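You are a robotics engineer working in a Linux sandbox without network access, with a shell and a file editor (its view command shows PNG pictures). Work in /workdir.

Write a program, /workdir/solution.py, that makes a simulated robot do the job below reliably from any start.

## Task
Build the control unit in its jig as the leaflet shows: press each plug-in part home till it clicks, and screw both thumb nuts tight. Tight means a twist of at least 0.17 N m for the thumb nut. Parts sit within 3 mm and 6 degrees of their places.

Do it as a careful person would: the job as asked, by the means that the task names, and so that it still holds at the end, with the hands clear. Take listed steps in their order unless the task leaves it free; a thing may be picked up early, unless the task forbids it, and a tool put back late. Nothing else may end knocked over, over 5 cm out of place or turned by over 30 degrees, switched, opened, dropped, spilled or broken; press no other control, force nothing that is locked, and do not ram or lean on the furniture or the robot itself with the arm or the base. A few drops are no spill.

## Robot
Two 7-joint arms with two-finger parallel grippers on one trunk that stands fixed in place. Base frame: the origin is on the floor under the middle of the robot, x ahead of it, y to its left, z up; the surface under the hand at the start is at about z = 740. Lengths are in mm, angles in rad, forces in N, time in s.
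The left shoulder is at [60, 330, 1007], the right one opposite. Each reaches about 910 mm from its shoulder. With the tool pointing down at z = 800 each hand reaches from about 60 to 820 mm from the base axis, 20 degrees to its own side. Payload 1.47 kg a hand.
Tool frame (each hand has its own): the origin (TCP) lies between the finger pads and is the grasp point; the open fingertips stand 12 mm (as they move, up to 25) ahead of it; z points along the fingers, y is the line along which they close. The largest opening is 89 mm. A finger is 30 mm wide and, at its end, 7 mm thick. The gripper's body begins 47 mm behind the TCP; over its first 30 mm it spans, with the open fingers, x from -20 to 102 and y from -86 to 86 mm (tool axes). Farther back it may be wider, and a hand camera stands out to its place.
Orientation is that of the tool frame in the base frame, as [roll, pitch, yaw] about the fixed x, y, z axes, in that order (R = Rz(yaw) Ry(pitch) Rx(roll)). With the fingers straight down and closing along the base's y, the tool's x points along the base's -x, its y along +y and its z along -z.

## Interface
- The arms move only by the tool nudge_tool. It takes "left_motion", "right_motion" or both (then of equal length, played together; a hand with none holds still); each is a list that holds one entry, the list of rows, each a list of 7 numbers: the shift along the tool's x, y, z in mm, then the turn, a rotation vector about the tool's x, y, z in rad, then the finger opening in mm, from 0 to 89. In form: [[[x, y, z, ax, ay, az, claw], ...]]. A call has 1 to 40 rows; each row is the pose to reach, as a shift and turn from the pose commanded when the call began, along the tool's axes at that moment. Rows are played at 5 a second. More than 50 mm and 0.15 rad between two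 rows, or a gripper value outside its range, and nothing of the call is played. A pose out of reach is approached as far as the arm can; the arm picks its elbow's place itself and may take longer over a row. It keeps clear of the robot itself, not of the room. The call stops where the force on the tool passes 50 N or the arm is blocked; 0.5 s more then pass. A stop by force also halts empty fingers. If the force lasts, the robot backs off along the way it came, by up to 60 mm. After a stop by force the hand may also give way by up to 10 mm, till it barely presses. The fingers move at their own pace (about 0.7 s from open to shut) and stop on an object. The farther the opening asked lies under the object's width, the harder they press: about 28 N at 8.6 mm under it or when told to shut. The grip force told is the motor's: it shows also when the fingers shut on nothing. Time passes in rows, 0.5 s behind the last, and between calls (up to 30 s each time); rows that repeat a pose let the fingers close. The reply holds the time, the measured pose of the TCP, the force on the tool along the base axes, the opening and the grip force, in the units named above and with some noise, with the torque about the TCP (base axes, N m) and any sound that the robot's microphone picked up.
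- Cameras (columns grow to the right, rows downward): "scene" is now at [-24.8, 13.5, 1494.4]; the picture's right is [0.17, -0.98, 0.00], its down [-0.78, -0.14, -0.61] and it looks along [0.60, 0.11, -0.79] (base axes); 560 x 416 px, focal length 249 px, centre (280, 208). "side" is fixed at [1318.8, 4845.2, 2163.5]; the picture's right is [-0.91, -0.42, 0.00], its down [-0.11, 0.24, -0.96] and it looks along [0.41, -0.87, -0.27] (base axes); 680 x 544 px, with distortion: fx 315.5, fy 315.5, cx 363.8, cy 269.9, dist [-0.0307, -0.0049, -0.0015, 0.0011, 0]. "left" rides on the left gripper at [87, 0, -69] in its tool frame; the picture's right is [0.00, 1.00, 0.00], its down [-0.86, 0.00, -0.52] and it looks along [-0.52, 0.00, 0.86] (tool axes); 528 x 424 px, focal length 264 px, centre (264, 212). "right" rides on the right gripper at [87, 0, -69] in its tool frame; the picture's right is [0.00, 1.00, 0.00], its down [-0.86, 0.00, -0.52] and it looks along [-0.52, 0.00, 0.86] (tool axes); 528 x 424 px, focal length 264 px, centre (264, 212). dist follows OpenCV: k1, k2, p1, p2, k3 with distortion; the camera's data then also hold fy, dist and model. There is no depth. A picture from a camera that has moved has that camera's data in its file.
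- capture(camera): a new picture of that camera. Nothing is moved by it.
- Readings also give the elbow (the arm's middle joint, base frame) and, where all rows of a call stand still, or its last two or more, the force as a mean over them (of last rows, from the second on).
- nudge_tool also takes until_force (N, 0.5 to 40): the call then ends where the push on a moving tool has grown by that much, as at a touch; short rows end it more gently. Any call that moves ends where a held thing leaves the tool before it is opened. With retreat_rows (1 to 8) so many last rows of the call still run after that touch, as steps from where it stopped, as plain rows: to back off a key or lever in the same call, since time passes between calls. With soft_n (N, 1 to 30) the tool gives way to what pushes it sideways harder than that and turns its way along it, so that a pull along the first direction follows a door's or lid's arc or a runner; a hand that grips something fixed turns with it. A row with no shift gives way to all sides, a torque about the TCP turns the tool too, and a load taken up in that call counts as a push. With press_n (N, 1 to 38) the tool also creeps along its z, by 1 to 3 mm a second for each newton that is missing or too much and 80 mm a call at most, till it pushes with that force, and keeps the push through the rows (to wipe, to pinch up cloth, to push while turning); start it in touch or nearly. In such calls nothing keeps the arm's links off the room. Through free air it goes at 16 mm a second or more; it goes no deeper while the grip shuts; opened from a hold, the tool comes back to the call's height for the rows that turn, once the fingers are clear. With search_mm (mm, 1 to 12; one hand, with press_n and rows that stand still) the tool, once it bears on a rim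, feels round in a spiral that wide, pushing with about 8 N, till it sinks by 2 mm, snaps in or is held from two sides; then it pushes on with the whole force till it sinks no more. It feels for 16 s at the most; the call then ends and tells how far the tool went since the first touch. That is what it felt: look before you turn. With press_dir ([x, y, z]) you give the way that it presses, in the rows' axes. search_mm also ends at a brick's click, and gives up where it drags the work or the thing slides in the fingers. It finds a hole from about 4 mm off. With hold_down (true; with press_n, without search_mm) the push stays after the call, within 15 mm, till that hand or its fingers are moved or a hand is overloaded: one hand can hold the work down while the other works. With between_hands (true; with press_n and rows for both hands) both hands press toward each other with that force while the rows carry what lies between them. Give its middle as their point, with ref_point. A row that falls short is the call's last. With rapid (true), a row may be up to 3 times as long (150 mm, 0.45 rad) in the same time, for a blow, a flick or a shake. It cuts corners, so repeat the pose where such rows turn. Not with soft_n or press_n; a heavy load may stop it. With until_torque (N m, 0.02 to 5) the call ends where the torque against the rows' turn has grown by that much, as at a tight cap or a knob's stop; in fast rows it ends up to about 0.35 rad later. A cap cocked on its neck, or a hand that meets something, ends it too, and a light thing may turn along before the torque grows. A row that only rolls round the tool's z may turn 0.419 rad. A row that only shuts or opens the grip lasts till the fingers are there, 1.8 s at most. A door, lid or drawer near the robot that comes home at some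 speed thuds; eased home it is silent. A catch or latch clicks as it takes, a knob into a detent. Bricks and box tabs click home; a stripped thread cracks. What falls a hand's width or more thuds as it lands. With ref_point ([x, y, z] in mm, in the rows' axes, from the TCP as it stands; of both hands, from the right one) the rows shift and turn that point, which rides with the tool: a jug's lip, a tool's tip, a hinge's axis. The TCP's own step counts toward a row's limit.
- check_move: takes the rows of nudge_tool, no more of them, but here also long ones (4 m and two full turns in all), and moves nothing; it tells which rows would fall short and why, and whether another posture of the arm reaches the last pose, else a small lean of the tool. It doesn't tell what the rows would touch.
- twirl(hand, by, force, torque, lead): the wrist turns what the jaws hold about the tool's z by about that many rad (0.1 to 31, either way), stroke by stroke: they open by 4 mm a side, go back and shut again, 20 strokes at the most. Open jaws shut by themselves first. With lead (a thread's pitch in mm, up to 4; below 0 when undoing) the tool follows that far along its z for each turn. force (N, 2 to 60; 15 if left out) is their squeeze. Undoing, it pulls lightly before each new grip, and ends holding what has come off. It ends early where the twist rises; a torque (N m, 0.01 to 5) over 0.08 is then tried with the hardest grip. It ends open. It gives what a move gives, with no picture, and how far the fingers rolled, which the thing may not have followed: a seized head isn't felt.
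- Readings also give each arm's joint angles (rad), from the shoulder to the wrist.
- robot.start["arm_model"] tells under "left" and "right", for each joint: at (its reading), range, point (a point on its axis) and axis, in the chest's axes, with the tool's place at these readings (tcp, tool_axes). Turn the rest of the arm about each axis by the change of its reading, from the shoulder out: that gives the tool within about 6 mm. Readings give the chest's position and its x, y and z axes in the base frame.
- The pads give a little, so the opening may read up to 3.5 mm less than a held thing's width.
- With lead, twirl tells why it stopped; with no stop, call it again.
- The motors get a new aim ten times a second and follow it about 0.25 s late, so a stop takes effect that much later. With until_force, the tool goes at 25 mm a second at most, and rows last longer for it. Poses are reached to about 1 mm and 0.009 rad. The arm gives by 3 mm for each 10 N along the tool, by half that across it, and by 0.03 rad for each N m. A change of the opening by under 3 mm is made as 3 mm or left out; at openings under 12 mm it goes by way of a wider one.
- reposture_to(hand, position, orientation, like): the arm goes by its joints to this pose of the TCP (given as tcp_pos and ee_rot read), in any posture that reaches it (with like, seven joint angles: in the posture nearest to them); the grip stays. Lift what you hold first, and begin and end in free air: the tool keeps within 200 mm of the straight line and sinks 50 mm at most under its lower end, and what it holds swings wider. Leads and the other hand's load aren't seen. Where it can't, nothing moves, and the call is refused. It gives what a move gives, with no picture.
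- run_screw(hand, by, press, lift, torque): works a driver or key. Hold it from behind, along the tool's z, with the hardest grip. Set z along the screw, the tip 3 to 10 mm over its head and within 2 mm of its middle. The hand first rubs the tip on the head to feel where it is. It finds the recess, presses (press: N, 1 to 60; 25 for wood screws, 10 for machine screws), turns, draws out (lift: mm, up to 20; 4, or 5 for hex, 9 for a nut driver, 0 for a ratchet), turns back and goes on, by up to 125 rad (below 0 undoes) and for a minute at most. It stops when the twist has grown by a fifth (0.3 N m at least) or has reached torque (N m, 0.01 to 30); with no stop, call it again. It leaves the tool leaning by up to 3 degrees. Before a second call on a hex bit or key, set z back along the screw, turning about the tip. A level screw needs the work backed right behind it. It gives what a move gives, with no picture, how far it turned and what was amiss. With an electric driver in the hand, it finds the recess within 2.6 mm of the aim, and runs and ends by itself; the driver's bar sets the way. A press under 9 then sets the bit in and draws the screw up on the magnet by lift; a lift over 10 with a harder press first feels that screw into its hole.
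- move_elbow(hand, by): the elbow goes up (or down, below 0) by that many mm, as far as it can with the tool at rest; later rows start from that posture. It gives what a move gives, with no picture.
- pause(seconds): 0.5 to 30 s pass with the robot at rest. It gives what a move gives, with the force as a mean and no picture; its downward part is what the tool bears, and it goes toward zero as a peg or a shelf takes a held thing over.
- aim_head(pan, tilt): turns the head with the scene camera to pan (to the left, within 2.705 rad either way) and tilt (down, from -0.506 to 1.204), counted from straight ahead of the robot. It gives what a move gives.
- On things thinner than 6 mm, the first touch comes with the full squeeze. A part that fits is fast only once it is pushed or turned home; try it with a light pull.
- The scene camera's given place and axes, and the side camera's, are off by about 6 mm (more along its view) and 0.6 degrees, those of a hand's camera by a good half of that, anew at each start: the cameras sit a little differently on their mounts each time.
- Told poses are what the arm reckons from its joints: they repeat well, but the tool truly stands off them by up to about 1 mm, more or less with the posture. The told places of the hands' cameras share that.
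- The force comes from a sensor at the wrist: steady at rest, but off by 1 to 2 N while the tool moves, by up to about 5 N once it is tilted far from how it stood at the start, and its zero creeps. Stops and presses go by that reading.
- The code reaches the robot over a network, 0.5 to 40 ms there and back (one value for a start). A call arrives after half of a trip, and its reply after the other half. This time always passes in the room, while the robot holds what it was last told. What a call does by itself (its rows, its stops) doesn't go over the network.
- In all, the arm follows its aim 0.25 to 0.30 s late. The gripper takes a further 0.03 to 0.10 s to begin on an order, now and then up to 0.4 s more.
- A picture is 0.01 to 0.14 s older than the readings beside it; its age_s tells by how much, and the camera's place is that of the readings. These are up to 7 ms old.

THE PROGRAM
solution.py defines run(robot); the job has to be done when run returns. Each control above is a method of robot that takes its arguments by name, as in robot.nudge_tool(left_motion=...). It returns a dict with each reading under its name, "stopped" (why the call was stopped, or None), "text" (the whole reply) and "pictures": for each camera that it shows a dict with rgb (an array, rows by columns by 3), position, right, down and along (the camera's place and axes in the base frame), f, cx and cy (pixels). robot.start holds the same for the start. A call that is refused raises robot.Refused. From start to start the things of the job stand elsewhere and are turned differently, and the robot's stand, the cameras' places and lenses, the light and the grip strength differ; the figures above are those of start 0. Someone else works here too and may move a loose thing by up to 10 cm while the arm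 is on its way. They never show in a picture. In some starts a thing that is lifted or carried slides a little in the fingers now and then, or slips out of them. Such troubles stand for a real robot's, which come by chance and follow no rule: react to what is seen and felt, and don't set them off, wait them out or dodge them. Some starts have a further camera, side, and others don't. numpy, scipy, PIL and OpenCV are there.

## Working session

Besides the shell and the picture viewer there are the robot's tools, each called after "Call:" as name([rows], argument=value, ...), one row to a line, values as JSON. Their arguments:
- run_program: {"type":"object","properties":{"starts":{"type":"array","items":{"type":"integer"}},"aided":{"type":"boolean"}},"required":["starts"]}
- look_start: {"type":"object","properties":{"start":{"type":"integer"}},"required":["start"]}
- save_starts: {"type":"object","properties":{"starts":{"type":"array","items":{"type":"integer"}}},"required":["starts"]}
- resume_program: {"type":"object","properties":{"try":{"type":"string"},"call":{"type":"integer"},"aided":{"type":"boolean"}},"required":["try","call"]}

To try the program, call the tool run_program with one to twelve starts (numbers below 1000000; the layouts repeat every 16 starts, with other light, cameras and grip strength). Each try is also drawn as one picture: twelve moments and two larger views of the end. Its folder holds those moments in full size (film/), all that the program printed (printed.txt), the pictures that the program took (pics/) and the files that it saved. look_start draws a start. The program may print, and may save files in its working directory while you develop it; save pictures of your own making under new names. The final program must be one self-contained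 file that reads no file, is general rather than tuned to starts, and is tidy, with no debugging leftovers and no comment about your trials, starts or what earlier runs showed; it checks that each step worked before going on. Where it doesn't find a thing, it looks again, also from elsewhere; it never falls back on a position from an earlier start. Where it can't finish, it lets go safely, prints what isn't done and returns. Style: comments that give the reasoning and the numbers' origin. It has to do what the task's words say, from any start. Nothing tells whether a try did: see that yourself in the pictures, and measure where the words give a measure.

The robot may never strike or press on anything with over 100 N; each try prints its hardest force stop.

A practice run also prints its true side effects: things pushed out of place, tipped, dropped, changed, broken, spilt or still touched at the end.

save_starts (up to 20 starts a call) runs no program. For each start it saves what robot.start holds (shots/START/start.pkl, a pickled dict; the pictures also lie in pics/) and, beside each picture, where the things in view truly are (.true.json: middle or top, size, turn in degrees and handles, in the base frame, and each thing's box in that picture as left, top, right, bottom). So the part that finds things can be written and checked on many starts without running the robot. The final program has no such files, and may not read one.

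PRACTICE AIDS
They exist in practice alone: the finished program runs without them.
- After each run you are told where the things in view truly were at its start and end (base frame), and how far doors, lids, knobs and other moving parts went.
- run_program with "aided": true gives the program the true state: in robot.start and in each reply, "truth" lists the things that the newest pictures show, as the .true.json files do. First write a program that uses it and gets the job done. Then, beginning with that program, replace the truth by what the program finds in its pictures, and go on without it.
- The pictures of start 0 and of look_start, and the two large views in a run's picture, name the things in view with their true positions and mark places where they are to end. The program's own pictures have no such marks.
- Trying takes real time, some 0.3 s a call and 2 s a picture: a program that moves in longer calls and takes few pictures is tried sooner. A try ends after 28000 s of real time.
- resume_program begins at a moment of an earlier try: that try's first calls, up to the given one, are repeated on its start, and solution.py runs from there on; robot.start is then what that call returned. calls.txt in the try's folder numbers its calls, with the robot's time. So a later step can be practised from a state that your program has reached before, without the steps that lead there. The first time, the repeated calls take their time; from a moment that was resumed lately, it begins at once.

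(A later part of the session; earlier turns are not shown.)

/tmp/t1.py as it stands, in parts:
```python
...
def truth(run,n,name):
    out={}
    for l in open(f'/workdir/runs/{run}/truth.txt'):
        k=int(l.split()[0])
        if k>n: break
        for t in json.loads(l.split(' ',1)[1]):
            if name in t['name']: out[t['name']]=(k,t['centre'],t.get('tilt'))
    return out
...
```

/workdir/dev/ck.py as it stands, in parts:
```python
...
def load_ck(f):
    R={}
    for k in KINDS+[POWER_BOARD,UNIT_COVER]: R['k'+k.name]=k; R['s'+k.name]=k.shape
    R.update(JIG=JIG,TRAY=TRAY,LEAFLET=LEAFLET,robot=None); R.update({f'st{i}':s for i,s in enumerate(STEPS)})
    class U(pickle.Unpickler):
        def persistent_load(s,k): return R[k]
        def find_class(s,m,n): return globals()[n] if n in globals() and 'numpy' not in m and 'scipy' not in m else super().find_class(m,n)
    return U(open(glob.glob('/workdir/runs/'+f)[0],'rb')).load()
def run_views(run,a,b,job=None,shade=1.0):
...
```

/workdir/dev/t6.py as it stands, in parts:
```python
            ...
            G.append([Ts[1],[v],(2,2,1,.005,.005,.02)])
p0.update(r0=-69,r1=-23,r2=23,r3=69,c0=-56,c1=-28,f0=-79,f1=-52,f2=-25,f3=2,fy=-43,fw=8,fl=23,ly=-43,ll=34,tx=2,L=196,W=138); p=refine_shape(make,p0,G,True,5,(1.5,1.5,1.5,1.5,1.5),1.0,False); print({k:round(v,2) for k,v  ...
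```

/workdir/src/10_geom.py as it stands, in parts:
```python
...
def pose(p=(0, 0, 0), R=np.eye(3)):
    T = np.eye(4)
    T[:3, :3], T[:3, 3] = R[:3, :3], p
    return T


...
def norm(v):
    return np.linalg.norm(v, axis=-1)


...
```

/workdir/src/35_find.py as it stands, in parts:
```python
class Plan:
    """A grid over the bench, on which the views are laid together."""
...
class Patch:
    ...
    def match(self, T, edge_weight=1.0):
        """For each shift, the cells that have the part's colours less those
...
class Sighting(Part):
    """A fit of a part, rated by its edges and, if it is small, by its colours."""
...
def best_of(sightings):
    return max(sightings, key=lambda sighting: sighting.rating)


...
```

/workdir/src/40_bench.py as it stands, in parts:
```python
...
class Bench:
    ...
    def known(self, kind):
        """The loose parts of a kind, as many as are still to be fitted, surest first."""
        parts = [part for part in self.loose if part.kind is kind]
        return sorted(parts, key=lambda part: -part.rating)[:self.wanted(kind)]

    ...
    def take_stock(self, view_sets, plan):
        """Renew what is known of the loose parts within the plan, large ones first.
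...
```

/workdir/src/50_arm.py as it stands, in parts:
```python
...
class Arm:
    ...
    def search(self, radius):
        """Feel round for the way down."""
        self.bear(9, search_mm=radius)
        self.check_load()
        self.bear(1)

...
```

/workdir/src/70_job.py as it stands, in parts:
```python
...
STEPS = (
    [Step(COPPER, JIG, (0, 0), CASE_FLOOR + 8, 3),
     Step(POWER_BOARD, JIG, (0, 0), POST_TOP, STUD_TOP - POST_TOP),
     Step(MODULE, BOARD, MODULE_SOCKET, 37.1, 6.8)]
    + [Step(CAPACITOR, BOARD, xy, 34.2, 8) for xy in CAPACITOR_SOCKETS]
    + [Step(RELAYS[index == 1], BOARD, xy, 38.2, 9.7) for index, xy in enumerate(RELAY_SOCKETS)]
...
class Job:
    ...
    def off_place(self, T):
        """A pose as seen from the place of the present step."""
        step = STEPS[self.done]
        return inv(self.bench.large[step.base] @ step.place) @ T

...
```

```bash
cd /workdir; cat src/40_bench.py
```

```text
# ---------------------------------------------------------------------------
# What is known of the bench.
# ---------------------------------------------------------------------------
LOOK_ALIKES = {"black": ("dark", "hole"), "yellow": ("gold", "stop")}
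LEAST_RATING, SURE_RATING = 0.28, 0.6
MAT_AREA = (250, -480), (950, 850)                # opposite corners, as are the next two
WORK_AREA = (280, -440), (900, 480)               # the mat, as far as the hands reach over it
BEHIND_WORK = (680, -200), (960, 500)


class Room:
    """The table and the bodies on it, as something to keep clear of."""

    def __init__(self, points, table):
        self.points, self.table = points[np.argsort(points[:, 2])], table
        self.heights = self.points[:, 2].copy()

    def around(self, point, radius):
        return Room(self.points[norm(self.points - point) < radius], self.table)

    def clearance(self, shape, T, limit):
        corners = at(T, shape.points)
        low, high = corners.min(0) - limit, corners.max(0) + limit
        points = self.points[np.searchsorted(self.heights, low[2]):]
        points = points[((points > low) & (points < high)).all(1)]
        return min(corners[:, 2].min() - self.table, shape.distance(at(inv(T), points), limit))


class Bench:
    def __init__(self):
        self.table = 740.0
        self.large = {}                           # shape: pose
        self.fitted = []                          # (shape, pose) of the small parts in the unit
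        self.loose = []                           # sightings of the others
        self.empty_places = []                    # where the fingers have shut on nothing
        self.rim = None                           # the lines that bound the mat

    def bodies(self, loose=False):
        parts = [(part.kind.shape, part.T) for part in self.loose if loose]
        return [*self.large.items(), *self.fitted, *parts]

    def wanted(self, kind):
        return kind.count - sum(shape is kind.shape for shape, _ in self.fitted)

    def known(self, kind):
        """The loose parts of a kind, as many as are still to be fitted, surest first."""
        parts = [part for part in self.loose if part.kind is kind]
        return sorted(parts, key=lambda part: -part.rating)[:self.wanted(kind)]

    def remember(self, part):
        if part.kind.large:
            self.large[part.kind.shape] = part.T
        else:
            self.loose.append(part)

    def forget(self, part):
        self.large.pop(part.kind.shape, None)
        self.loose = [other for other in self.loose if other is not part]

    def settle(self, shape, fit, least=0.13):
        """Note where a large thing is, if the fit is good enough. Heights are seen less
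        well than places, so one that seems to stand on the table is put exactly on it."""
        note("settle", fit and fit.support, fit and fit.T[:3, 3], fit and fit.T[2, :2])
        if not fit or fit.support < least:
            return False
        flat = pose([*fit.T[:2, 3], self.table], turn(heading(fit.T[:3, 0]) * Z))
        self.large[shape] = fit.T if np.greater(apart(flat, fit.T), (8, 0.015)).any() else flat
        return True

    def seek(self, shape, views, area):
        return self.settle(shape, find_large(shape, views, Plan(*area, 4), self.table))

    def follow_tray(self, xy, views):
        """The tray lies loose and may have crept, and its holders leave the fingers
        little room: so it is fitted in the same views as a part on it or beside it."""
        T = self.large[TRAY]
        if (abs(at(inv(T), [*xy, self.table])) < TRAY.high + 30).all():
            self.settle(TRAY, Fit(TRAY, T, views, FLAT_SLACK, (12, 8, 5, 3, 2, 1.5), 4, True), 0.22)

    def room(self, without=None):
        skins = [at(T, shape.skin) for shape, T in self.bodies(loose=True) if T is not without]
        return Room(np.vstack([np.zeros((0, 3))] + skins), self.table)

    def floors(self, xy, sizes=(16, 30, 44)):
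        """The heights of the table, the large and the fitted things on rings round a place."""
        around = np.vstack([rod(*xy[:2], size, self.table, self.table) for size in sizes])
        eye, tops = around.mean(0) + 1000 * Z, np.zeros(len(around))
        for shape, T in self.bodies():
            depth = shape.cast(at(inv(T), eye), (around - eye) @ T[:3, :3])[0]
            tops = np.maximum(tops, 1000 * (1 - depth))
        return self.table + tops

    def ground(self, plan):
        """All over a plan, the height at which a part could lie: on what is 10 mm wide or more."""
        tops = plan.relief([body for body in self.bodies() if body[0] is not LEAFLET], self.table)
        return cv2.morphologyEx(tops, cv2.MORPH_OPEN, np.ones((5, 5)))

    def explained(self, colours=None):
        """The solids of these colours (None: of all) in the large and the fitted things,
        the leaflet with its drawings, and the loose parts that are beyond doubt."""
        sure = [(part.kind.shape, part.T) for part in self.loose if part.rating > SURE_RATING]
        return [at(T, corners) for shape, T in sure for corners in shape.corners] + [
            at(T, corners) for shape, T in self.bodies()
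            for colour, corners in zip(shape.colours, shape.corners)
            if (not colours or colour in colours or shape is LEAFLET) and corners is not TRAY.corners[0]]

    def spots(self, kind, views, plan):
        """Places where the kind's colour gathers and nothing known explains it."""
        if kind is SPACER:
            return self.spacer_spots(views, plan)
        found = plan.colour(views, self.ground(plan) + kind.body.min() / 2, kind.colour, 0,
                            self.explained({kind.colour, *LOOK_ALIKES.get(kind.colour, ())}))
        size = np.sqrt(np.sort(kind.body)[1:].prod())
        share = plan.blur(found, 0.6 * size) * self.on_mat(plan.xy)
        # A link shows only thin strips of copper, so little has to be enough.
        return plan.peaks(share, 0.012 if kind is LINK else 0.025, size)[:kind.count + 3]

    def spacer_spots(self, views, plan):
        """A spacer has the tray's colour. One that stands is known by its bore, one
        that lies by edges that nothing known explains."""
        hidden = self.explained() + list(at(self.large[TRAY], TRAY.edges[TRAY.owners == 0, :2]))
        bores = plan.blend(views, self.ground(plan) + SPACER.height, lambda view, points:
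                           cv2.dilate(view.bores(points), np.ones((5, 5))), self.explained({"board", "post"}))
        edges = plan.blend(views, self.ground(plan) + 7, lambda view, points:
                           sample(view.edges, view.pixels(points)), hidden)
        inside = self.on_mat(plan.xy, 12)
        return (plan.peaks(plan.blur(bores, 2) * inside, 0.15, 14)[:8]
                + plan.peaks(plan.blur(edges, 8) * inside, 0.15, 30)[:4])

    def take_stock(self, view_sets, plan):
        """Renew what is known of the loose parts within the plan, large ones first.
        Each set of views is of one camera; a part is fitted in the set that sees it best."""
        def seen(kind, xy):
            # It lies on what is round about, or else on something narrow right under it.
            floors, parts = self.floors(xy), []
            low, under = np.percentile(floors, 25), np.median(self.floors(xy, [8]))
            levels, point = [low] + [under] * int(under > low + 12), np.array([*xy, low + 8])
            for chosen in sorted((best_views(own, point, 3) for own in view_sets), key=lambda best:
                                 sum(norm(view.T[:3, 3] - point) - 600 for view in best[:2])):
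                if chosen and all(part.rating < SURE_RATING for part in parts):
                    part = best_of(sight(kind, xy, floor, floors, chosen) for floor in levels)
                    # One view is easier to satisfy, and each empty grasp there raises doubt.
                    doubts = sum(norm(part.middle - place) < 15 for place in self.empty_places)
                    part.rating -= 0.12 * (len(chosen) == 1) + 0.04 * doubts
                    if (part.rating > LEAST_RATING and self.on_mat(part.middle[:2], -10)
                            and best_views(chosen, part.middle, 1, 15) and not self.in_fitted(part)):
                        parts.append(part)
            return parts

        views, found = [view for own in view_sets for view in own], []
        elsewhere = [part for part in self.loose if not plan.holds(part.middle)]
        self.loose = list(elsewhere)
        for kind in KINDS:
            if self.wanted(kind):
                spots = [xy for xy in self.spots(kind, views, plan) if not self.on_leaflet(xy)]
                found += [part for xy in spots for part in seen(kind, xy)]
                # Where two claim a place, the larger has the edge: it explains more.
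                found.sort(key=lambda part: -part.rating - part.kind.shape.radius / 55)
                self.believe(found + elsewhere)

    def believe(self, claims):
        """Of the claims to one place the first holds, unless it is weak and there are
        enough better ones of its kind."""
        self.loose = []
        for part in claims:
            if not any(map(part.overlaps, self.loose)):
                self.loose.append(part)
        surplus = [part for part in self.loose if part not in self.known(part.kind) and (
            part.rating < SURE_RATING or any(other.kind is not part.kind and part.overlaps(other)
                                             for other in claims))]
        if surplus:
            self.believe([part for part in claims if part not in surplus])

    def free_places(self):
        """Points on the mat or the tray with even ground for a part and room for the fingers."""
        plan = Plan(*WORK_AREA, 8)
        tops = plan.relief(self.bodies(loose=True), self.table)
        part, hand = (cv2.getStructuringElement(cv2.MORPH_ELLIPSE, (size, size)) for size in (7, 9))
        free = (cv2.dilate(tops, hand) - cv2.erode(tops, part) < 1) & (tops < self.table + 7)
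        return plan.points(tops)[free & self.on_mat(plan.xy, 55)]

    def in_fitted(self, part):
        return any(shape.distance(at(inv(T), [part.middle]), 1) < 0 for shape, T in self.fitted)

    def on_leaflet(self, xy):
        place = at(inv(self.large[LEAFLET]), [*xy, self.table])
        return abs(place[0]) < LEAFLET.high[0] and place[1] > 0

    def on_mat(self, xy, margin=0):
        return (xy @ self.rim[:, :2].T + self.rim[:, 2]).max(-1) < -margin

    def find_mat(self, views):
        plan = Plan(*MAT_AREA, 4)
        mat = cv2.erode(plan.colour(views, self.table, "mat"), np.ones((3, 3))) > 0.3
        _, labels, stats, _ = cv2.connectedComponentsWithStats(mat.astype(np.uint8))
        large = stats[labels, cv2.CC_STAT_AREA] * plan.cell ** 2 > 100 ** 2
        self.rim = ConvexHull(plan.xy[mat & large]).equations
```

```bash
cd /workdir; cat src/35_find.py
```

```text
class Plan:
    """A grid over the bench, on which the views are laid together."""

    def __init__(self, low, high, cell):
        axes = [np.arange(a, b, cell) for a, b in zip(low[:2], high[:2])]
        self.cell, self.xy = cell, np.stack(np.meshgrid(*axes, indexing="ij"), -1)

    def points(self, z):
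        return np.dstack([self.xy, np.broadcast_to(z, self.xy.shape[:2])])

    def holds(self, point):
        return bool(((point[:2] >= self.xy[0, 0]) & (point[:2] <= self.xy[-1, -1])).all())

    def cells(self, points):
        return np.round((points[..., :2] - self.xy[0, 0]) / self.cell).astype(np.int32)

    def relief(self, bodies, table):
        """For each cell, the height of the top of these bodies, or else the table's."""
        tops = np.full(self.xy.shape[:2], table)
        for corners in sorted((at(T, corners) for shape, T in bodies for corners in shape.corners),
                              key=lambda corners: corners[:, 2].max()):
            cv2.fillConvexPoly(tops, cv2.convexHull(self.cells(corners)[:, ::-1].copy()), corners[:, 2].max())
        return tops

    def blend(self, views, z, measure, hidden=()):
        """The mean over the views of measure(view, points) at height z, 0 where unseen.
        Steep views count most. hidden lists the corners of solids to leave out."""
        points, total, weight = self.points(z), 0.0, 1e-2
        for view in views:
            free = np.zeros(view.size[::-1], np.float32)
            free[2:-2, 2:-2] = 1
            own = [at(T, corners) for shape, T in view.blockers for corners in shape.corners]
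            for corners in own + list(hidden):
                pixels = np.clip(view.pixels(corners), -20000, 20000).astype(np.int32)
                cv2.fillConvexPoly(free, cv2.convexHull(pixels), 0)
            pixels, steep = view.pixels(points), unit(view.T[:3, 3] - points)[..., 2]
            share = sample(cv2.erode(free, np.ones((7, 7))), pixels) * steep ** 6
            total = total + share * measure(view, points)
            weight = weight + share
        return (total / weight).astype(np.float32)

    def colour(self, views, z, colour, least=-1, hidden=()):
        return self.blend(views, z, lambda view, points: np.maximum(
            sample(view.odds(colour), view.pixels(points)), least), hidden)

    def blur(self, values, width):
        return cv2.GaussianBlur(values, (0, 0), width / self.cell)

    def peaks(self, values, least, spacing):
        """Places of the local maxima, highest first."""
        values, found = np.where(values < cv2.dilate(values, np.ones((3, 3))), least, values), []
        while values.max() > least and len(found) < 30:
            found.append(self.xy[np.unravel_index(values.argmax(), values.shape)])
            values[norm(self.xy - found[-1]) < spacing] = least
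        return found


def best_views(views, point, count, border=25):
    seeing = [view for view in views if view.sees(np.array([point]), border)[0]]
    return sorted(seeing, key=lambda view: norm(view.T[:3, 3] - point))[:count]


FLAT_SLACK = (5, 5, 1, 0.001, 0.001, 0.05)


def match_large(shape, views, plan, floor, yaws):
    """Match the top view of a large thing, with mat around it, against the plan.
    Returns the best few poses, level on this floor."""
    half = int(shape.radius / plan.cell) + 5
    grid = Plan([-half * plan.cell] * 2, [(half + 0.5) * plan.cell] * 2, plan.cell).points(0)
    colours = sorted(set(shape.colours) & set(COLOURS))
    height = 41 if shape is COVER else 8          # of most of what shows from above
    maps = {colour: np.pad(plan.colour(views, floor + height, colour), half)
            for colour in colours + ["mat"]}
    matches = []
    for yaw in yaws:
        solid = shape.cast(1e5 * Z, grid.reshape(-1, 3) @ turn(yaw * Z) - 1e5 * Z)[1]
        labels = np.array(shape.colours + ["air"])[solid].reshape(grid.shape[:2])
        body = (labels != "air").astype(np.uint8)
        labels[cv2.dilate(body, np.ones((9, 9))) > body] = "mat"
        score = sum(cv2.matchTemplate(maps[c], (labels == c).astype(np.float32), cv2.TM_CCORR)
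                    / np.sqrt((labels == c).sum() + 1) for c in maps)
        matches += [(score[tuple(plan.cells(xy))], pose([*xy, floor], turn(yaw * Z)))
                    for xy in plan.peaks(score, score.max() * 0.7, 100)[:2]]
    return distinct(matches, 4, 40, 0.5)


def fit_large(shape, poses, views, slack=FLAT_SLACK, reaches=(9, 6, 4, 2, 1.5)):
    """The best of the fits from these poses; None if no view shows any of them."""
    tries = [(T, best_views(views, at(T, shape.middle), 5)) for T in poses]
    fits = [Fit(shape, T, chosen, slack, reaches, 6, True) for T, chosen in tries if chosen]
    return max(fits, key=lambda fit: fit.support, default=None)


def find_large(shape, views, plan, table):
    """The jig and the tray stand on the table and face the robot. The board and the cover
    lie any way, and after a fall also aslant on other things."""
    yaws = np.radians(range(-120, -59, 6) if shape in (JIG, TRAY) else range(0, 360, 6))
    flat = fit_large(shape, match_large(shape, views, plan, table, yaws), views)
    if not flat or shape in (JIG, TRAY):
        return flat
    poses = [flat.T]
    if flat.support < 0.35:                       # true fits have 0.4 and more
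        poses += [T for rise in (15, 40, 65) for T in match_large(shape, views, plan, table + rise, yaws)[:2]]
        poses += [T @ spin(0.22 * axis) for T in poses for axis in (X, Y, -X, -Y)]
    leaning = fit_large(shape, poses, views, (9, 9, 9, 0.1, 0.1, 0.1), (20, 14, 9, 9, 6, 4, 2, 1.5))
    return leaning if leaning and leaning.support > flat.support + 0.08 else flat


def find_leaflet(views, plan, table):
    """The leaflet is paper up to its lower and side edges, with mat seen beyond them."""
    def border(inset):
        foot = [(x, inset, 0) for x in np.linspace(-200, 200, 14)]
        return at(SHEET, foot + [(s * (210 - inset), y, 0) for s in SIDES for y in range(10, 130, 20)])

    matches = []
    for yaw in np.radians(np.arange(-126, -53, 3)):
        R, score = turn(yaw * Z), 0.0
        for view, (inset, colour) in itertools.product(views, ((5, "grey"), (-8, "mat"))):
            pixels = view.pixels(plan.points(table)[:, :, None] + border(inset) @ R.T)
            inside = ((pixels > 0) & (pixels < view.size)).all(-1)
            score = score + (sample(view.odds(colour), pixels) * inside).sum(-1)
        matches += [(score.max(), pose([*xy, table], R)) for xy in plan.peaks(score, 0, 1000)]
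    fits = [Fit(LEAFLET, T, views, FLAT_SLACK, (9, 6, 4, 2, 1.5), 6)
            for T in distinct(matches, 3, 10, 0.04)]
    return max(fits, key=lambda fit: fit.support, default=None)


def distinct(matches, count, distance, angle):
    """The poses of the best (score, pose) matches that differ from each other."""
    kept = []
    for _, T in sorted(matches, key=lambda match: -match[0]):
        if all(np.greater(apart(T, other), (distance, angle)).any() for other in kept):
            kept.append(T)
        if len(kept) == count:
            break
    return kept


def paint(shape, T, view, pixels):
    """The colour that the body shows at each of a grid of pixels."""
    solid = shape.cast(at(inv(T), view.T[:3, 3]), view.rays(pixels.reshape(-1, 2)) @ T[:3, :3])[1]
    return np.array(shape.colours + ["air"])[solid].reshape(pixels.shape[:2])


class Patch:
    """A square of one view around a small part, about 28 cells to the part."""

    def __init__(self, shape, middle, view, span=0.0):
        self.shape, self.view, self.half = shape, view, 17
        self.centre = view.pixels(middle)
        across = unit(np.cross(middle - view.T[:3, 3], view.T[:3, :2].T))
        self.step = norm(view.pixels(middle + shape.radius * across) - self.centre).max() / 14
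        self.extra = int(np.ceil(1.5 * span * 14 / shape.radius))
        wide = self._grid(self.half + self.extra)
        along = unit(view.rays(wide.reshape(-1, 2))) * norm(middle - view.T[:3, 3])
        self.seen = view.sees(view.T[:3, 3] + along).reshape(wide.shape[:2])
        self.odds = {colour: sample(view.odds(colour), wide) * self.seen
                     for colour in set(shape.colours) & set(COLOURS)}
        if "white" in self.odds:                  # on the pale tray, white proves nothing
            border = np.r_[self.odds["white"][[0, -1]].ravel(), self.odds["white"][:, [0, -1]].ravel()]
            self.odds["white"] = np.minimum(self.odds["white"], 1 - np.mean(border > 0)).astype(np.float32)
        self.edges = sample(view.edges, wide) * self.seen

    def _grid(self, half):
        steps = np.arange(-half, half + 1) * self.step
        return self.centre + np.stack(np.meshgrid(steps, steps), -1)

    def match(self, T, edge_weight=1.0):
        """For each shift, the cells that have the part's colours less those
        that haven't, and the part's area. Its main colour should also stop
        at its outline and at its labels and bare metal."""
        labels = paint(self.shape, T, self.view, self._grid(self.half))
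        known, body = np.isin(labels, list(self.odds)), (labels != "air").astype(np.uint8)
        rim = (cv2.dilate(body, np.ones((5, 5))) > 0) & ~known
        masks = [(odds, labels == colour) for colour, odds in self.odds.items()]
        masks.append((-np.maximum(self.odds[self.shape.colours[0]], 0), rim))
        main = (labels == self.shape.colours[0]).astype(np.uint8)
        masks.append((self.edges, cv2.morphologyEx(main, cv2.MORPH_GRADIENT, np.ones((3, 3)))
                      * edge_weight / 2))
        return sum(cv2.matchTemplate(odds, mask.astype(np.float32), cv2.TM_CCORR)
                   for odds, mask in masks), known.sum()

    def shifts(self, points):
        return (self.view.pixels(points) - self.centre) / self.step + self.extra


LOOSE_SLACK, NO_SLACK = (3, 3, 2, 0.15, 0.15, 0.2), (1e-5,) * 6


class Part:
    """A part of some kind at pose T, and how sure that is."""

    def __init__(self, kind, T, rating=1.0):
        self.kind, self.T, self.rating, self.middle = kind, T, rating, at(T, kind.shape.middle)

    def overlaps(self, other):
        """Whether the two claim the same place, as seen from above."""
        level = pose(Z * (self.middle[2] - other.middle[2]))
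        step = inv(self.T) @ level @ other.T
        ours, theirs = self.kind.shape, other.kind.shape
        return norm(self.middle - other.middle) < 45 and any(
            ((points > shape.low) & (points < shape.high)).all(1).mean() > 0.15
            for shape, points in ((ours, at(step, theirs.skin)), (theirs, at(inv(step), ours.skin))))


class Sighting(Part):
    """A fit of a part, rated by its edges and, if it is small, by its colours."""

    def __init__(self, kind, T, views, slack=LOOSE_SLACK, reaches=(4, 3, 2, 1.5), creases=False):
        fit = Fit(kind.shape, T, views, slack, reaches, 5 if kind.large else 2, creases or kind.large)
        super().__init__(kind, fit.T, 2 * fit.support)
        self.support = fit.support
        if not kind.large:
            matches = [Patch(kind.shape, self.middle, view).match(self.T, 0) for view in views]
            colour = sum(score[0, 0] for score, _ in matches) / max(sum(a for _, a in matches), 1)
            self.rating = fit.support + 0.5 * colour
        if kind is SPACER:
            ends = at(self.T, [0 * Z, -kind.height * Z])
            self.rating += 0.6 * np.mean([view.bores(ends).max() for view in views])

    @property
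    def present(self):
        """Glare can wash the colour out, so a clear outline where it is expected will do."""
        return self.rating > 0.22 or self.support > 0.2


def orientations(kind, rest):
    standing = abs(rest[2, 2]) > 0.5
    full = 1 if standing and kind.round else 180 if standing or kind.two_way else 360
    return [turn(yaw * Z) @ rest for yaw in np.radians(np.arange(0, full, 15))]


def match_poses(kind, rotations, middle, floor, views, span):
    """The best place within span of middle for each rotation, as (score, pose)."""
    shape = kind.shape
    patches = [Patch(shape, middle, view, span + 6) for view in views]
    steps = np.linspace(-span, span, 2 * int(span / 1.2) + 1)
    offsets = np.stack(np.meshgrid(steps, steps, [0, 3, 6, 10]), -1).reshape(len(steps), -1, 3)
    matches = []
    for R in rotations:
        resting = floor - ((shape.points - shape.middle) @ R[2]).min()
        places = offsets + [middle[0], middle[1], resting]
        score = -offsets[..., 2] * len(views)     # most parts lie on the floor
        for patch in patches:
            score = score + sample(patch.match(pose(middle - R @ shape.middle, R))[0],
                                   patch.shifts(places))
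        best = np.unravel_index(score.argmax(), score.shape)
        matches.append((score[best], pose(places[best] - R @ shape.middle, R)))
    return matches


def settled(kind, T, floor):
    """The pose nearest to T in which the part lies flat on the floor."""
    R = T[:3, :3]
    up = max(np.r_[R.T, -R.T], key=lambda axis: axis[2])
    if kind.round:
        up = R[:, 2] * np.sign(R[2, 2]) if abs(R[2, 2]) > 0.7 else unit(Z - R[2, 2] * R[:, 2])
    T = about(at(T, kind.shape.middle), align(up, Z)) @ T
    return pose(Z * (floor - at(T, kind.shape.points)[:, 2].min())) @ T


def best_of(sightings):
    return max(sightings, key=lambda sighting: sighting.rating)


def reversed_ends(kind, T):
    return T @ about(-Z * kind.body[2] / 2, turn(np.pi * X))


def disc_votes(T, view):
    """How much it looks as if a capacitor at pose T had its silver disc at the top, its blue
    end at the bottom. Blue counts double, because a gleam can make the blue end look silvery."""
    votes = 0.0
    for sign, z in ((1, 0), (-1, -CAPACITOR.height)):
        points = at(T, rod(0, 0, 7, z, z))
        facing = sign * unit(view.T[:3, 3] - points[0]) @ T[:3, 2]
        # Both ends mirror the mat or the tray. In their colours green lies midway between red
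        # and blue, and only the capacitor's own blue pulls it under that, by a tenth or more.
        r, g, b = sample(view.rgb, view.pixels(points)).mean(0)
        blue = np.clip(20 * ((r + b) / 2 - g) / (b + 0.02) - 1, -1, 1) * view.sees(points).mean()
        votes -= sign * max(facing - 0.1, 0) * max(blue, 2 * blue)
    return votes


def relay_votes(T, view):
    """How much of the blades shows as brass and how much of the top as print, for a relay
    at pose T. Print counts more, because brass may as well be a nut in the background."""
    blades = at(T, list(itertools.product((-8.1, 8.1), range(-8, 9, 4), (-28, -31, -34))))
    brass = sample(cv2.dilate(view.odds("yellow"), np.ones((3, 3))), view.pixels(blades))
    top = at(T, list(itertools.product(range(-7, 8, 2), range(-7, 8, 2), [0])))
    printed = np.mean(sample(view.edges, view.pixels(top)) * view.sees(top))
    return (np.mean(np.maximum(brass, 0) * view.behind([(RELAY_BODY, T)]).sees(blades))
            + 4 * max(view.facing(T) - 0.3, 0) * max(printed - 0.2, 0))


def leg_votes(T, view):
    """How clearly the legs' outline shows, for a fuse at pose T. Seen edge on, they say nothing."""
    _, offsets, weights = edge_rows(FUSE_LEGS, T, view.behind([(FUSE_BODY, T)]), T[:3, 3], 2, 1, False)
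    return max(abs(view.facing(T, X)) - 0.3, 0) * weights @ np.exp(-(offsets / 1.2) ** 2) / (len(weights) + 5)


def collar_votes(T, view):
    """How well a nut's face suits the pose T. Outward from the bore its top is even to a
    twentieth of its brightness; across the collar underneath, that jumps by a fifth. So it
    does where a collar is looked for in thin air, and a jump doesn't prove one."""
    facing = view.facing(T)
    z = 0 if facing > 0 else -NUT.height
    rings = np.array([at(T, rod(0, 0, size, z, z)) for size in np.linspace(9, 19, 5)])
    red = sample(view.rgb, view.pixels(rings))[..., 0]
    even = 0.1 - np.median(abs(np.diff(red, 2, 0)).max(0)) / (red.mean() + 1e-3)
    return max(abs(facing) - 0.7, 0) * (even if facing > 0 else min(-even, 0))


def oriented(kind, T, views):
    """Most parts' bodies have much the same outline whichever end is the top. Of those
    poses, the one that the part's details speak for; in doubt, T itself."""
    cues = {CAPACITOR: (disc_votes, 0.02), NUT: (collar_votes, 0.005),
            **dict.fromkeys(RELAYS, (relay_votes, 0.3)), **dict.fromkeys(FUSES, (leg_votes, 0.06))}
    if kind not in cues:
        return T
    votes, doubt = cues[kind]
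    turns = [R for R in SQUARE if R[2, 2] < 0.5] if kind in RELAYS else [OVERTURNED]
    poses = [T] + [T @ about(-Z * kind.body[2] / 2, R) for R in turns]
    return max(poses, key=lambda other: sum(votes(other, view) for view in views) + doubt * (other is T))


def settle_on(part, floors, views):
    """Fit a part anew. Its ends, or a relay's sides, may look much alike, so each
    is tried; and it lies flat unless it clearly leans and has something to lean on."""
    kind, found = part.kind, []
    first = oriented(kind, part.T, views)
    for swap in [0 * X] + [np.pi * X] * (not kind.two_way) + [np.pi / 2 * Z] * (kind in RELAYS):
        T = oriented(kind, first @ about(-Z * kind.body[2] / 2, turn(swap)), views)
        leaning = Sighting(kind, T, views, reaches=(3, 2, 1.5))
        leaning.rating -= 0.05 if np.ptp(floors) > 2 else 0.2
        lowest = at(leaning.T, kind.shape.points)[:, 2].min()
        flat = settled(kind, leaning.T, floors[abs(floors - lowest).argmin()])
        found.append(Sighting(kind, flat, views, (3, 3, 0.3, 0.001, 0.001, 0.2), (3, 2, 1.5)))
        if np.greater(apart(flat, leaning.T), (3, 0.12)).any():     # more than the fit's own error
            found.append(leaning)
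    return best_of(found)


def sight(kind, xy, floor, floors, views, span=10):
    """The likeliest pose of a part of this kind on this floor near xy, however it lies.
    floors holds the heights of what is round about."""
    middle, found = np.array([*xy[:2], floor + kind.body.min() / 2]), []
    for rest in kind.rests + kind.rare:
        usual = any(rest is other for other in kind.rests)
        matches = match_poses(kind, orientations(kind, rest), middle, floor, views, span)
        found.append(best_of(Sighting(kind, T, views) for T in distinct(matches, 1 + 2 * usual, 8, 0.4)))
        found[-1].rating -= 0.06 * (not usual)
    best = best_of(found)
    if best.rating < 0.2:
        return best
    if np.ptp(floors) > 2:
        leans = [turn(0.4 * towards(yaw)) @ best.T[:3, :3] for yaw in np.arange(8) * np.pi / 4]
        rivals = distinct(match_poses(kind, leans, best.middle, floor, views, 4), 3, 8, 0.4)
        best = best_of([best] + [Sighting(kind, T, views) for T in rivals])
    return settle_on(best, floors, views)
```

```bash
cd /workdir; cat dev/ck.py; cat dev/tail_dev.py | head -90; ls runs/024_start215 | head -40
```

```text
from lib import *
def load_ck(f):
    R={}
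    for k in KINDS+[POWER_BOARD,UNIT_COVER]: R['k'+k.name]=k; R['s'+k.name]=k.shape
    R.update(JIG=JIG,TRAY=TRAY,LEAFLET=LEAFLET,robot=None); R.update({f'st{i}':s for i,s in enumerate(STEPS)})
    class U(pickle.Unpickler):
        def persistent_load(s,k): return R[k]
        def find_class(s,m,n): return globals()[n] if n in globals() and 'numpy' not in m and 'scipy' not in m else super().find_class(m,n)
    return U(open(glob.glob('/workdir/runs/'+f)[0],'rb')).load()
def run_views(run,a,b,job=None,shade=1.0):
    job=job or load_ck(run+'/ck_*survey*'); gaps={'left':80.,'right':80.}; out=[]
    F=iter(sorted((f[:-4] for f in glob.glob(f'/workdir/runs/{run}/pics/*.png') if '/000_' not in f),key=lambda f:int(f.split('/')[-1].split('_')[0])))
    for l in open(f'/workdir/runs/{run}/replies.txt'):
        w=l.split(); n=int(w[0])
        if w[2]=='REFUSED': continue
        g=l.split('gap=')[1].split()[0]
        if g!='None': gaps[w[3]]=max(0,float(g))
        if w[2]=='capture': f=next(F,None)
        if w[2]=='capture' and a<=n<=b:
            h=w[3]; assert h in f; p=json.load(open(f+'.json')); p['rgb']=cv2.imread(f+'.png')[...,::-1].copy()
            arm=getattr(job,h); tool=told_cam(p)@inv(CAMERA); v=View(p,tool@arm.mount,[(fingers(gaps[h]),tool),(knuckles(gaps[h]),tool)],arm.gain,shade); v.n=n; v.h=h; out.append(v)
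    return out
import re
KK={k.name:k for k in KINDS+[POWER_BOARD,UNIT_COVER]}
def takes(pat,name):
    for d in sorted(glob.glob('/workdir/runs/'+pat)):
        run=os.path.basename(d); L=open(d+'/log.txt').read().split('\n'); job=load_ck(run+'/ck_*')
        for i,l in enumerate(L):
            m=re.match(r'\[(\d+)\] take (.*) (left|right) cost ([\d.]+) rating (\S+)',l)
            if not m or not re.search(name,m[2]): continue
            n=int(m[1]); views,Ts,arms=load_note(run,f'{n:04d}_take'); a=arms[m[3]=='right']; o=arms[m[3]!='right']; arm=getattr(job,m[3]); M=views[1].T@inv(a[0]@arm.mount)
            for v in views: v.blockers=[(f(x[1]),T) for x,T in ((a,v.T@inv(arm.mount)),(o,M@o[0])) for f in (fingers,knuckles)]
            yield run[-2:],n,KK[m[2]],float(m[4]),Ts[0],views


import sys, pickle, time, os, json, re, traceback
_G={}
def _reg():
    R={}
    for k in KINDS+[POWER_BOARD,UNIT_COVER]: R['k'+k.name]=k; R['s'+k.name]=k.shape
    R.update(JIG=JIG,TRAY=TRAY,LEAFLET=LEAFLET,robot=_G['robot']); R.update({f'st{i}':s for i,s in enumerate(STEPS)}); return R
def save(job,name):
    ids={id(v):k for k,v in _reg().items()}
    class P(pickle.Pickler):
        def persistent_id(s,o): return ids.get(id(o))
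    job.left.readings.pop('pictures',None)
    keep=job.shifts,job.askew; job.shifts=job.askew=None; P(open(f'ck_{_G["n"]}_{name}.pkl','wb')).dump(job); job.shifts,job.askew=keep
def load(f):
    class U(pickle.Unpickler):
        def persistent_load(s,k): return _reg()[k]
        def find_class(s,m,n): return globals()[n] if n in globals() and 'numpy' not in m and 'scipy' not in m else super().find_class(m,n)
    return U(open(f,'rb')).load()
def overlay(view,bodies,centre,r,out,text):
    c=view.pixels(centre); s=out/(2*r); M=np.array([[s,0,-(c[0]-r)*s],[0,s,-(c[1]-r)*s]])
    im=cv2.warpAffine((255*(view.raw[...,::-1]/255.)**.8).astype(np.uint8),M,(out,out),flags=cv2.INTER_CUBIC)
    for i,(sh,T) in enumerate(bodies):
        for u in view.pixels(outline(sh,T,view.behind(bodies[:i]),4/s,sh.radius>90)[0]):
            x,y=np.round(M@[*u,1]).astype(int)
            if 0<=x<out and 0<=y<out: im[y,x]=(255,0,255) if im[y,x].mean()>110 else (0,255,0)
    cv2.putText(im,text,(2,11),0,0.38,(0,255,255),1); return im
def note(*a,show=None):
    print(f'[{_G["n"]}]',*[round(float(x),2) if isinstance(x,(float,np.floating)) else np.round(x,3 if abs(x).max()<.1 else 1) if isinstance(x,np.ndarray) else x for x in a])
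    if show:
        sh,T=show[1][0]; os.makedirs('v',exist_ok=True)
        for i,v in enumerate(show[0]):
            big=sh.radius>90; tag=f'{_G["n"]:04d}_{a[0].split()[0]}{i}'
            cv2.imwrite(f'v/{tag}.png',overlay(v,show[1],v.T[:3,3]+v.T[:3,2]*99 if big else at(T,sh.middle),264 if big else 75,600 if big else 300,tag))
        pickle.dump(([dict(picture=v.picture,T=v.T,gain=v.gain) for v in show[0]],[T for _,T in show[1]],[(a.tool,a.gap,a.load and a.load.name,a.grip) for a in _G['job'].arms]),open(f'v/{tag}.pkl','wb'))
class Spy:
    def __init__(s,r): s.r=r; s.start=r.start; s.Refused=r.Refused
    def __getattr__(s,name):
        def f(**k):
            _G['n']+=1
            try: rep=getattr(s.r,name)(**k)
            except s.Refused as e: _G['calls'].write(f'{_G["n"]} {name} REFUSED {e}\n'); raise
            h=k.get('hand') or k.get('camera') or ('left' if 'left_motion' in k else 'right')
            known=('text','pictures','truth','time_s','chest position','chest axes','head pan, tilt')
            other={q:v for q,v in rep.items() if q not in known and not q.startswith(('left','right','taken','stops so','stopped in')) and v is not None}
            o={q:v for q,v in k.items() if q not in('hand','camera','left_motion','right_motion','position','orientation','like')}
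            _G['calls'].write(f'{_G["n"]} t={rep.get("time_s")} {name} {h} {len(k.get(h+"_motion",[[]])[0])} {o} p={rep.get(h+"_tcp_pos")} F={rep.get(h+"_contact_force")} M={rep.get(h+"_torque")} gap={rep.get(h+"_finger_gap")} g={rep.get(h+"_grasp_force")} {other}\n')
            _G['texts'].write(f'--- {_G["n"]}\n'+'\n'.join(l for l in rep['text'].split('\n') if not l.startswith(('left','right','chest','head','time_s')))+'\n')
            if name=='capture' and rep.get('truth'): _G['truth'].write(f'{_G["n"]} '+json.dumps(rep['truth'])+'\n')
            return rep
        return f
def run(robot):
    cfg=json.load(open('/workdir/dev/cfg.json')); out=sys.stdout; sys.stdout=open('log.txt','w',buffering=1); t0=time.time()
    np.set_printoptions(suppress=True,precision=3,linewidth=170)
    _G.update(n=0,robot=Spy(robot),calls=open('replies.txt','w',buffering=1),texts=open('texts.txt','w',buffering=1),truth=open('truth.txt','w',buffering=1))
    sys.modules.setdefault(Job.__module__,type(sys)('m')).__dict__.update({k:v for k,v in globals().items() if isinstance(v,type) and v.__module__==Job.__module__})
    try:
        if robot.start.get('time_s',1)>0:
            job=_G['job']=load(cfg['ck']); job.left.readings.update(robot.start); job.shifts,job.askew=itertools.cycle(SHIFTS),itertools.cycle(ASKEW); _G['n']=int(cfg['ck'].split('ck_')[1].split('_')[0])
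        else:
            job=_G['job']=Job(_G['robot'])
        exec(open('/workdir/dev/'+cfg.get('scripts',{}).get(os.getcwd().split('start')[-1].split('_')[0],cfg['script'])).read(),globals(),dict(job=job,cfg=cfg))
    except Exception: traceback.print_exc(file=sys.stdout); out.write(traceback.format_exc()[-90:])
    print('real',time.time()-t0); out.write(f'done {_G["job"].done}\n')
calls.txt
ck_1045_held15.pkl
ck_1056_done16.pkl
ck_1069_held16.pkl
ck_1080_done17.pkl
ck_1094_held17.pkl
ck_1106_done18.pkl
ck_1120_held18.pkl
ck_1140_done19.pkl
ck_1177_held19.pkl
ck_1200_done20.pkl
ck_139_held0.pkl
ck_149_done1.pkl
ck_163_held1.pkl
ck_174_done2.pkl
ck_202_held2.pkl
ck_218_done3.pkl
ck_248_held3.pkl
ck_263_done4.pkl
ck_313_held4.pkl
ck_329_done5.pkl
ck_358_held5.pkl
ck_375_done6.pkl
ck_404_held6.pkl
ck_420_done7.pkl
ck_449_held7.pkl
ck_467_done8.pkl
ck_511_held8.pkl
ck_527_done9.pkl
ck_570_held9.pkl
ck_587_done10.pkl
ck_614_held10.pkl
ck_61_survey.pkl
ck_629_done11.pkl
ck_658_held11.pkl
ck_673_done12.pkl
ck_702_held12.pkl
ck_721_done13.pkl
ck_750_held13.pkl
ck_768_done14.pkl
```

View /workdir/runs/024_start215/v/0808_take1.png

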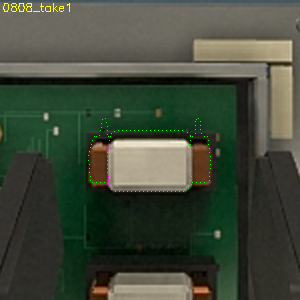

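```bash
cd /workdir; awk '/^\[/{n=substr($1,2)+0} n>=800&&n<=875' runs/024_start227/log.txt | cut -c1-150 | grep -v -E 'base|refit|settle' | head -50; dev/tt 024_start227 805 875 'green' | cut -c1-200 | head -30;  dev/tt 024_start227 805 875 'fuse' | cut -c1-250 | head -30
```

```text
[801] carried 125.0 14 0.48 [ 0.2 -0.  -0.2  0.   0.  -0.  -0. ]
[805] held green fuse [ 3.6  3.5  2.2  3.4 -0.1  3. ] [-0.1  0.   0.2] [-0.     0.012  0.   ]
[807] lowered [0.1 0.8 6. ]
[808] bear 10 {} [-1.   2.   9.7] [467.8 275.5 807.6] False
[809] bear 18 {} [-2.   2.1 18.9] [467.5 275.7 807.6] False
[810] bear 24 {} [-1.8  0.5 24.7] [467.1 275.8 807.4] False
[811] bear 29 {} [-3.4  1.3 29.3] [465.5 275.7 804.7] False
[812] bear 34 {} [-3.2  0.5 34. ] [464.7 275.6 803.6] False
[813] bear 38 {} [-0.7 -0.1 36.8] [464.7 275.6 803.5] False
[814] bear 38 {} [-0.2  0.4 37.8] [464.5 275.5 803.2] False
[815] bear 1 {} [0.1 0.1 0.2] [468.4 274.9 805.6] False
[815] pressed 3.86 False
[820] bear 10 {} [0.4 0.6 9. ] [468.1 273.9 812. ] False
[821] bear 18 {} [-1.7  0.4 17.6] [468.3 274.1 811.6] False
[822] bear 24 {} [-0.9 -0.1 22.9] [468.3 274.3 811.4] False
[823] bear 29 {} [-1.3  1.4 29.7] [468.2 274.4 811.1] False
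[824] bear 34 {} [-0.3  1.1 34.1] [468.1 274.2 810.9] False
[825] bear 38 {} [-2.1 -0.2 38.1] [468.1 274.2 810.7] False
[826] bear 38 {} [-0.3  0.1 37.5] [468.  274.2 810.8] False
[827] bear 1 {} [ 0.  -0.3  0.8] [468.8 274.4 812.5] False
green fuse: it isn't home
[841] take green fuse left cost 2.84 rating 0.35 moved [-1.4  1.4 -1.7] [-0.    -0.     0.014]
[843] felt 0.0 0 34.78
green fuse: the left hand didn't get the green fuse
[858] take green fuse left cost 2.7 rating 0.47 moved [-0.4  1.1 -0.9] [-0.    0.    0.01]
[859] felt 0.0 0 32.69
[860] grip [-0.2  0.  -0.3] 5.1
[861] lifted 20 [-0.1 -0.2  0. ]
[862] carried 89.57 15 0.42 [-0.2 -0.   0.2 -0.   0.   0.  -0. ]
[866] held green fuse [ 0.8 -1.2  0.7 -1.3 -4.4 -0.9] [-0.1 -0.  -0.3] [-0.     0.008 -0.   ]
[868] lowered [0.3 0.3 7.1]
[869] bear 9 {'search_mm': 2} [-2.6  1.3  8.8] [469.5 274.  806.2] False
[870] bear 1 {} [1.2 2.2 0.7] [468.4 273.3 806.5] False
[870] searched [-0.  -0.7  5.6]
[871] bear 10 {} [1.1 2.6 9.1] [468.2 273.2 806.5] False
[872] bear 18 {} [ 0.3  2.3 17.9] [468.2 273.1 806.2] False
[873] bear 24 {} [-0.3  2.2 24.8] [468.1 273.3 801.8] True
[874] bear 1 {} [2.1 2.7 0.4] [468.5 273.3 801.9] True
[874] pressed 0.96 True
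805 ('green fuse', [468, 274, 790], 89.0, 11)
833 ('green fuse', [471, 275, 777], 90.0, 29)
850 ('green fuse', [474, 274, 776], 84.0, 27)
864 ('green fuse', [416, 275, 800], 90.0, 1)
866 ('green fuse', [466, 275, 789], 90.0, 1)
805 ('yellow fuse', [467, 329, 773], -90.0, 2) ('red fuse', [467, 302, 773], -90.0, 1) ('green fuse', [468, 274, 790], 89.0, 11) ('blue fuse', [368, 341, 742], 177.0, 90)
833 ('yellow fuse', [468, 329, 773], -90.0, 2) ('red fuse', [468, 302, 773], -90.0, 1) ('green fuse', [471, 275, 777], 90.0, 29) ('blue fuse', [368, 341, 742], 177.0, 90)
841 ('yellow fuse', [468, 329, 773], -90.0, 2) ('red fuse', [468, 302, 773], -90.0, 1) ('green fuse', [471, 275, 777], 90.0, 29)
850 ('yellow fuse', [468, 329, 773], -90.0, 2) ('red fuse', [468, 302, 773], -90.0, 1) ('green fuse', [474, 274, 776], 84.0, 27)
852 ('yellow fuse', [468, 329, 773], -90.0, 2) ('red fuse', [468, 302, 773], -90.0, 1) ('green fuse', [474, 274, 776], 84.0, 27) ('blue fuse', [368, 341, 742], 177.0, 90)
858 ('yellow fuse', [468, 329, 773], -90.0, 2) ('red fuse', [468, 302, 773], -90.0, 1) ('green fuse', [474, 274, 776], 84.0, 27)
864 ('yellow fuse', [468, 329, 773], -90.0, 2) ('red fuse', [468, 302, 773], -90.0, 1) ('green fuse', [416, 275, 800], 90.0, 1) ('blue fuse', [368, 341, 742], 177.0, 90)
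866 ('yellow fuse', [468, 329, 773], -90.0, 2) ('red fuse', [468, 302, 773], -90.0, 1) ('green fuse', [466, 275, 789], 90.0, 1) ('blue fuse', [368, 341, 742], 177.0, 90)
```

```bash
cd /workdir; cat dev/ins.py | head -30; for r in 022 024; do python dev/ins.py $r | grep -i -A3 link | cut -c1-600 | head -12; done
```

```text
import re,glob,sys,collections
T=collections.defaultdict(list)
for d in sorted(glob.glob(f'/workdir/runs/{sys.argv[1]}_start*')):
    k=None
    for l in open(d+'/log.txt'):
        m=re.match(r'\[\d+\] held (.*?) \[',l)
        if m: k=m[1].split()[-1]; T[k].append([d.split('start')[-1],'',0,''])
        if not k: continue
        m=re.match(r'\[\d+\] bear (\d+) (\{.*\})',l)
        if m:
            if 'search' in m[2]: T[k][-1][1]='S'
            else: T[k][-1][2]=max(T[k][-1][2],int(m[1]))
        if re.match(r'\[\d+\] pressed \S+ False',l): T[k][-1][3]+='F'
        if re.search("isn't home|way in|no contact",l): T[k][-1][3]+='!'
for k,v in T.items(): print(k,len(v),'search',[x[0] for x in v if x[1]],'38N',sum(x[2]==38 for x in v),'bad',[x[0]+x[3] for x in v if x[3]])
link 17 search ['102', '106', '106', '93'] 38N 3 bad ['102F', '94F!', '98F']
spacer 17 search ['99', '99'] 38N 0 bad ['99!']
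cover 8 search ['105'] 38N 0 bad []
nut 16 search ['102', '105', '93', '94', '98', '99'] 38N 0 bad []
link 21 search ['212', '213', '213', '214', '215', '215', '226', '227'] 38N 1 bad ['213F', '215F!']
spacer 18 search ['226'] 38N 0 bad []
cover 9 search [] 38N 0 bad []
nut 18 search ['226', '227'] 38N 0 bad []
```

```bash
cd /workdir; cat > dev/inplace.py <<'E'
import glob,re,json,numpy as np
# examine views of a part that lies within 12 mm of its own socket
for f in sorted(glob.glob('runs/0[12][0-9]_start*/log.txt')):
    if int(f[5:8])<17: continue
    L=open(f).read().split('\n'); n=0; last=None
    for i,l in enumerate(L):
        m=re.match(r'\[(\d+)\]',l)
        if m: n=int(m[1])
        if ' lowered ' in l: last=n
        if re.match('[a-z ]+: ',l) and last and n-last<25 and re.search("slipped out of the left|isn't home",l) and re.search('link|fuse|relay|module|capac',l):
            nxt=next((x for x in L[i+1:] if ' take ' in x),'')
            print(f[5:-8],n,l[:50],'|',nxt[:60])
E
python dev/inplace.py | head -30
```

```text
017_start50 534 black relay: it isn't home | [546] take black relay left cost 2.18 rating 0.59 moved [ 1.
017_start51 1054 bus link: it isn't home | [1149] take bus link left cost 1.89 rating 0.64 moved [ 0.2 
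017_start51 1212 bus link: it isn't home | [1220] take bus link left cost 1.76 rating 0.46 moved [-0.4 
017_start54 851 yellow fuse: it isn't home | [862] take yellow fuse left cost 8.03 rating 0.87 moved [-1.
018_start59 1119 bus link: it isn't home | [1131] take bus link right cost 3.32 rating 0.62 moved [-0.7
018_start62 563 black relay: it isn't home | [602] take black relay left cost 1.2 rating 0.48 moved [ 1.4
019_start74 622 logic module: it isn't home | [636] take logic module left cost 1.74 rating 0.63 moved [ 0
020_start84 762 bus link: it isn't home | [782] take bus link right cost 4.03 rating 0.67 moved [ 0.1 
020_start84 832 bus link: the bus link slipped out of the left han | [842] take bus link left cost 1.07 rating 0.68 moved [-0.3  
021_start91 350 logic module: it isn't home | [364] take logic module left cost 1.75 rating 0.71 moved [-0
022_start102 613 red fuse: the red fuse slipped out of the left han | [622] take red fuse left cost 1.07 rating 0.53 moved [ 1.3  
022_start94 905 bus link: it isn't home | [919] take bus link left cost 3.14 rating 0.13 moved [ 2.3 -
024_start211 743 blue fuse: the blue fuse slipped out of the left h | [752] take blue fuse left cost 1.76 rating 0.45 moved [ 0.5 
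024_start215 795 bus link: the bus link slipped out of the left han | [808] take bus link left cost 3.15 rating 0.5 moved [-1.7 -0
024_start215 827 bus link: it isn't home | [931] take bus link left cost 1.18 rating 0.75 moved [-0.  -
024_start227 827 green fuse: it isn't home | [841] take green fuse left cost 2.84 rating 0.35 moved [-1.4
```

```bash
cd /workdir; cat > dev/inplace2.py <<'E'
import sys; sys.path.insert(0,'/workdir/dev')
from ck import *
cases=[('020_start84',762),('020_start84',832),('021_start91',350),('022_start102',613),('022_start94',905),('024_start211',743),('024_start215',795),('024_start227',827),('024_start227',845),('019_start74',622),('018_start62',563),('018_start59',1119),('017_start51',1212),('017_start54',851),('017_start50',534)]
for run,n in cases:
    try:
        cks=sorted((int(os.path.basename(f).split('_')[1]),os.path.basename(f)) for f in glob.glob(f'/workdir/runs/{run}/ck_*'))
        job=load_ck(run+'/'+[c for k,c in cks if k<=n][-1]); step=STEPS[job.done]; kind=step.kind; b=job.bench
        views=run_views(run,n,n+14,job)[:2]
        place=b.large[step.base]@step.place; xy=place[:2,3]
        if not hasattr(b,'empty_places'): b.empty_places=[]
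        b.take_stock([views],Plan(xy-70,xy+70,2))
        tr=[(t.get('middle',t.get('top')),t.get('tilt')) for l in open(f'/workdir/runs/{run}/truth.txt') if int(l.split()[0])==views[0].n for t in json.loads(l.split(' ',1)[1]) if kind.name.split()[-1] in t['name'] and norm(np.array(t.get('middle',t.get('top'))[:2])-xy)<20]
        out=[]
        for p in b.known(kind):
            off=job.off_place(p.T)
            if norm(off[:2,3])<40: out.append((round(p.rating,2),off[:3,3].round(0).tolist(),round(np.degrees(np.arccos(min(1,off[2,2]))))))
        s=best_of(Sighting(kind,pose(h*Z)@place,views,(2,2,2,.001,.001,.02)) for h in (0,step.travel/2,step.travel))
        print(run,n,kind.name,'free',out,'socket',round(s.rating,2),job.off_place(s.T)[:3,3].round(1),'truth',tr)
    except Exception as e: print(run,n,'ERR',repr(e)[:100])
E
python dev/inplace2.py 2>&1 | sed 's/np.float64//g' | cut -c1-220; head -c 600 runs/024_start215/truth.txt
```

```text
020_start84 762 ERR TypeError("'NoneType' object is not subscriptable")
020_start84 832 ERR TypeError("'NoneType' object is not subscriptable")
021_start91 350 ERR TypeError("'NoneType' object is not subscriptable")
022_start102 613 ERR TypeError("'NoneType' object is not subscriptable")
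022_start94 905 ERR TypeError("'NoneType' object is not subscriptable")
024_start211 743 ERR TypeError("'NoneType' object is not subscriptable")
024_start215 795 ERR TypeError("'NoneType' object is not subscriptable")
024_start227 827 ERR TypeError("'NoneType' object is not subscriptable")
024_start227 845 ERR TypeError("'NoneType' object is not subscriptable")
019_start74 622 ERR TypeError("'NoneType' object is not subscriptable")
018_start62 563 ERR TypeError("'NoneType' object is not subscriptable")
018_start59 1119 ERR TypeError("'NoneType' object is not subscriptable")
017_start51 1212 ERR TypeError("'NoneType' object is not subscriptable")
017_start54 851 ERR TypeError("'NoneType' object is not subscriptable")
017_start50 534 ERR TypeError("'NoneType' object is not subscriptable")
5 [{"name": "copper block", "centre": [668.0, -248.0, 750.0], "size": [40.0, 30.0, 8.0], "yaw": -55.0, "tilt": 0, "foot_top_z": [746.0, 754.0]}, {"name": "power board", "centre": [458.0, 490.0, 752.0], "size": [196.0, 138.0, 24.0], "yaw": -96.0, "tilt": 0, "foot_top_z": [740.0, 764.0]}, {"name": "unit cover", "centre": [661.0, 482.0, 769.0], "size": [210.0, 154.0, 58.0], "yaw": 180.0, "tilt": 0, "foot_top_z": [740.0, 798.0]}, {"name": "white spacer", "centre": [652.0, -195.0, 767.0], "size": [14.0, 14.0, 42.0], "yaw": 140.0, "tilt": 0, "foot_top_z": [746.0, 788.0]}, {"name": "white spacer", "c
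```

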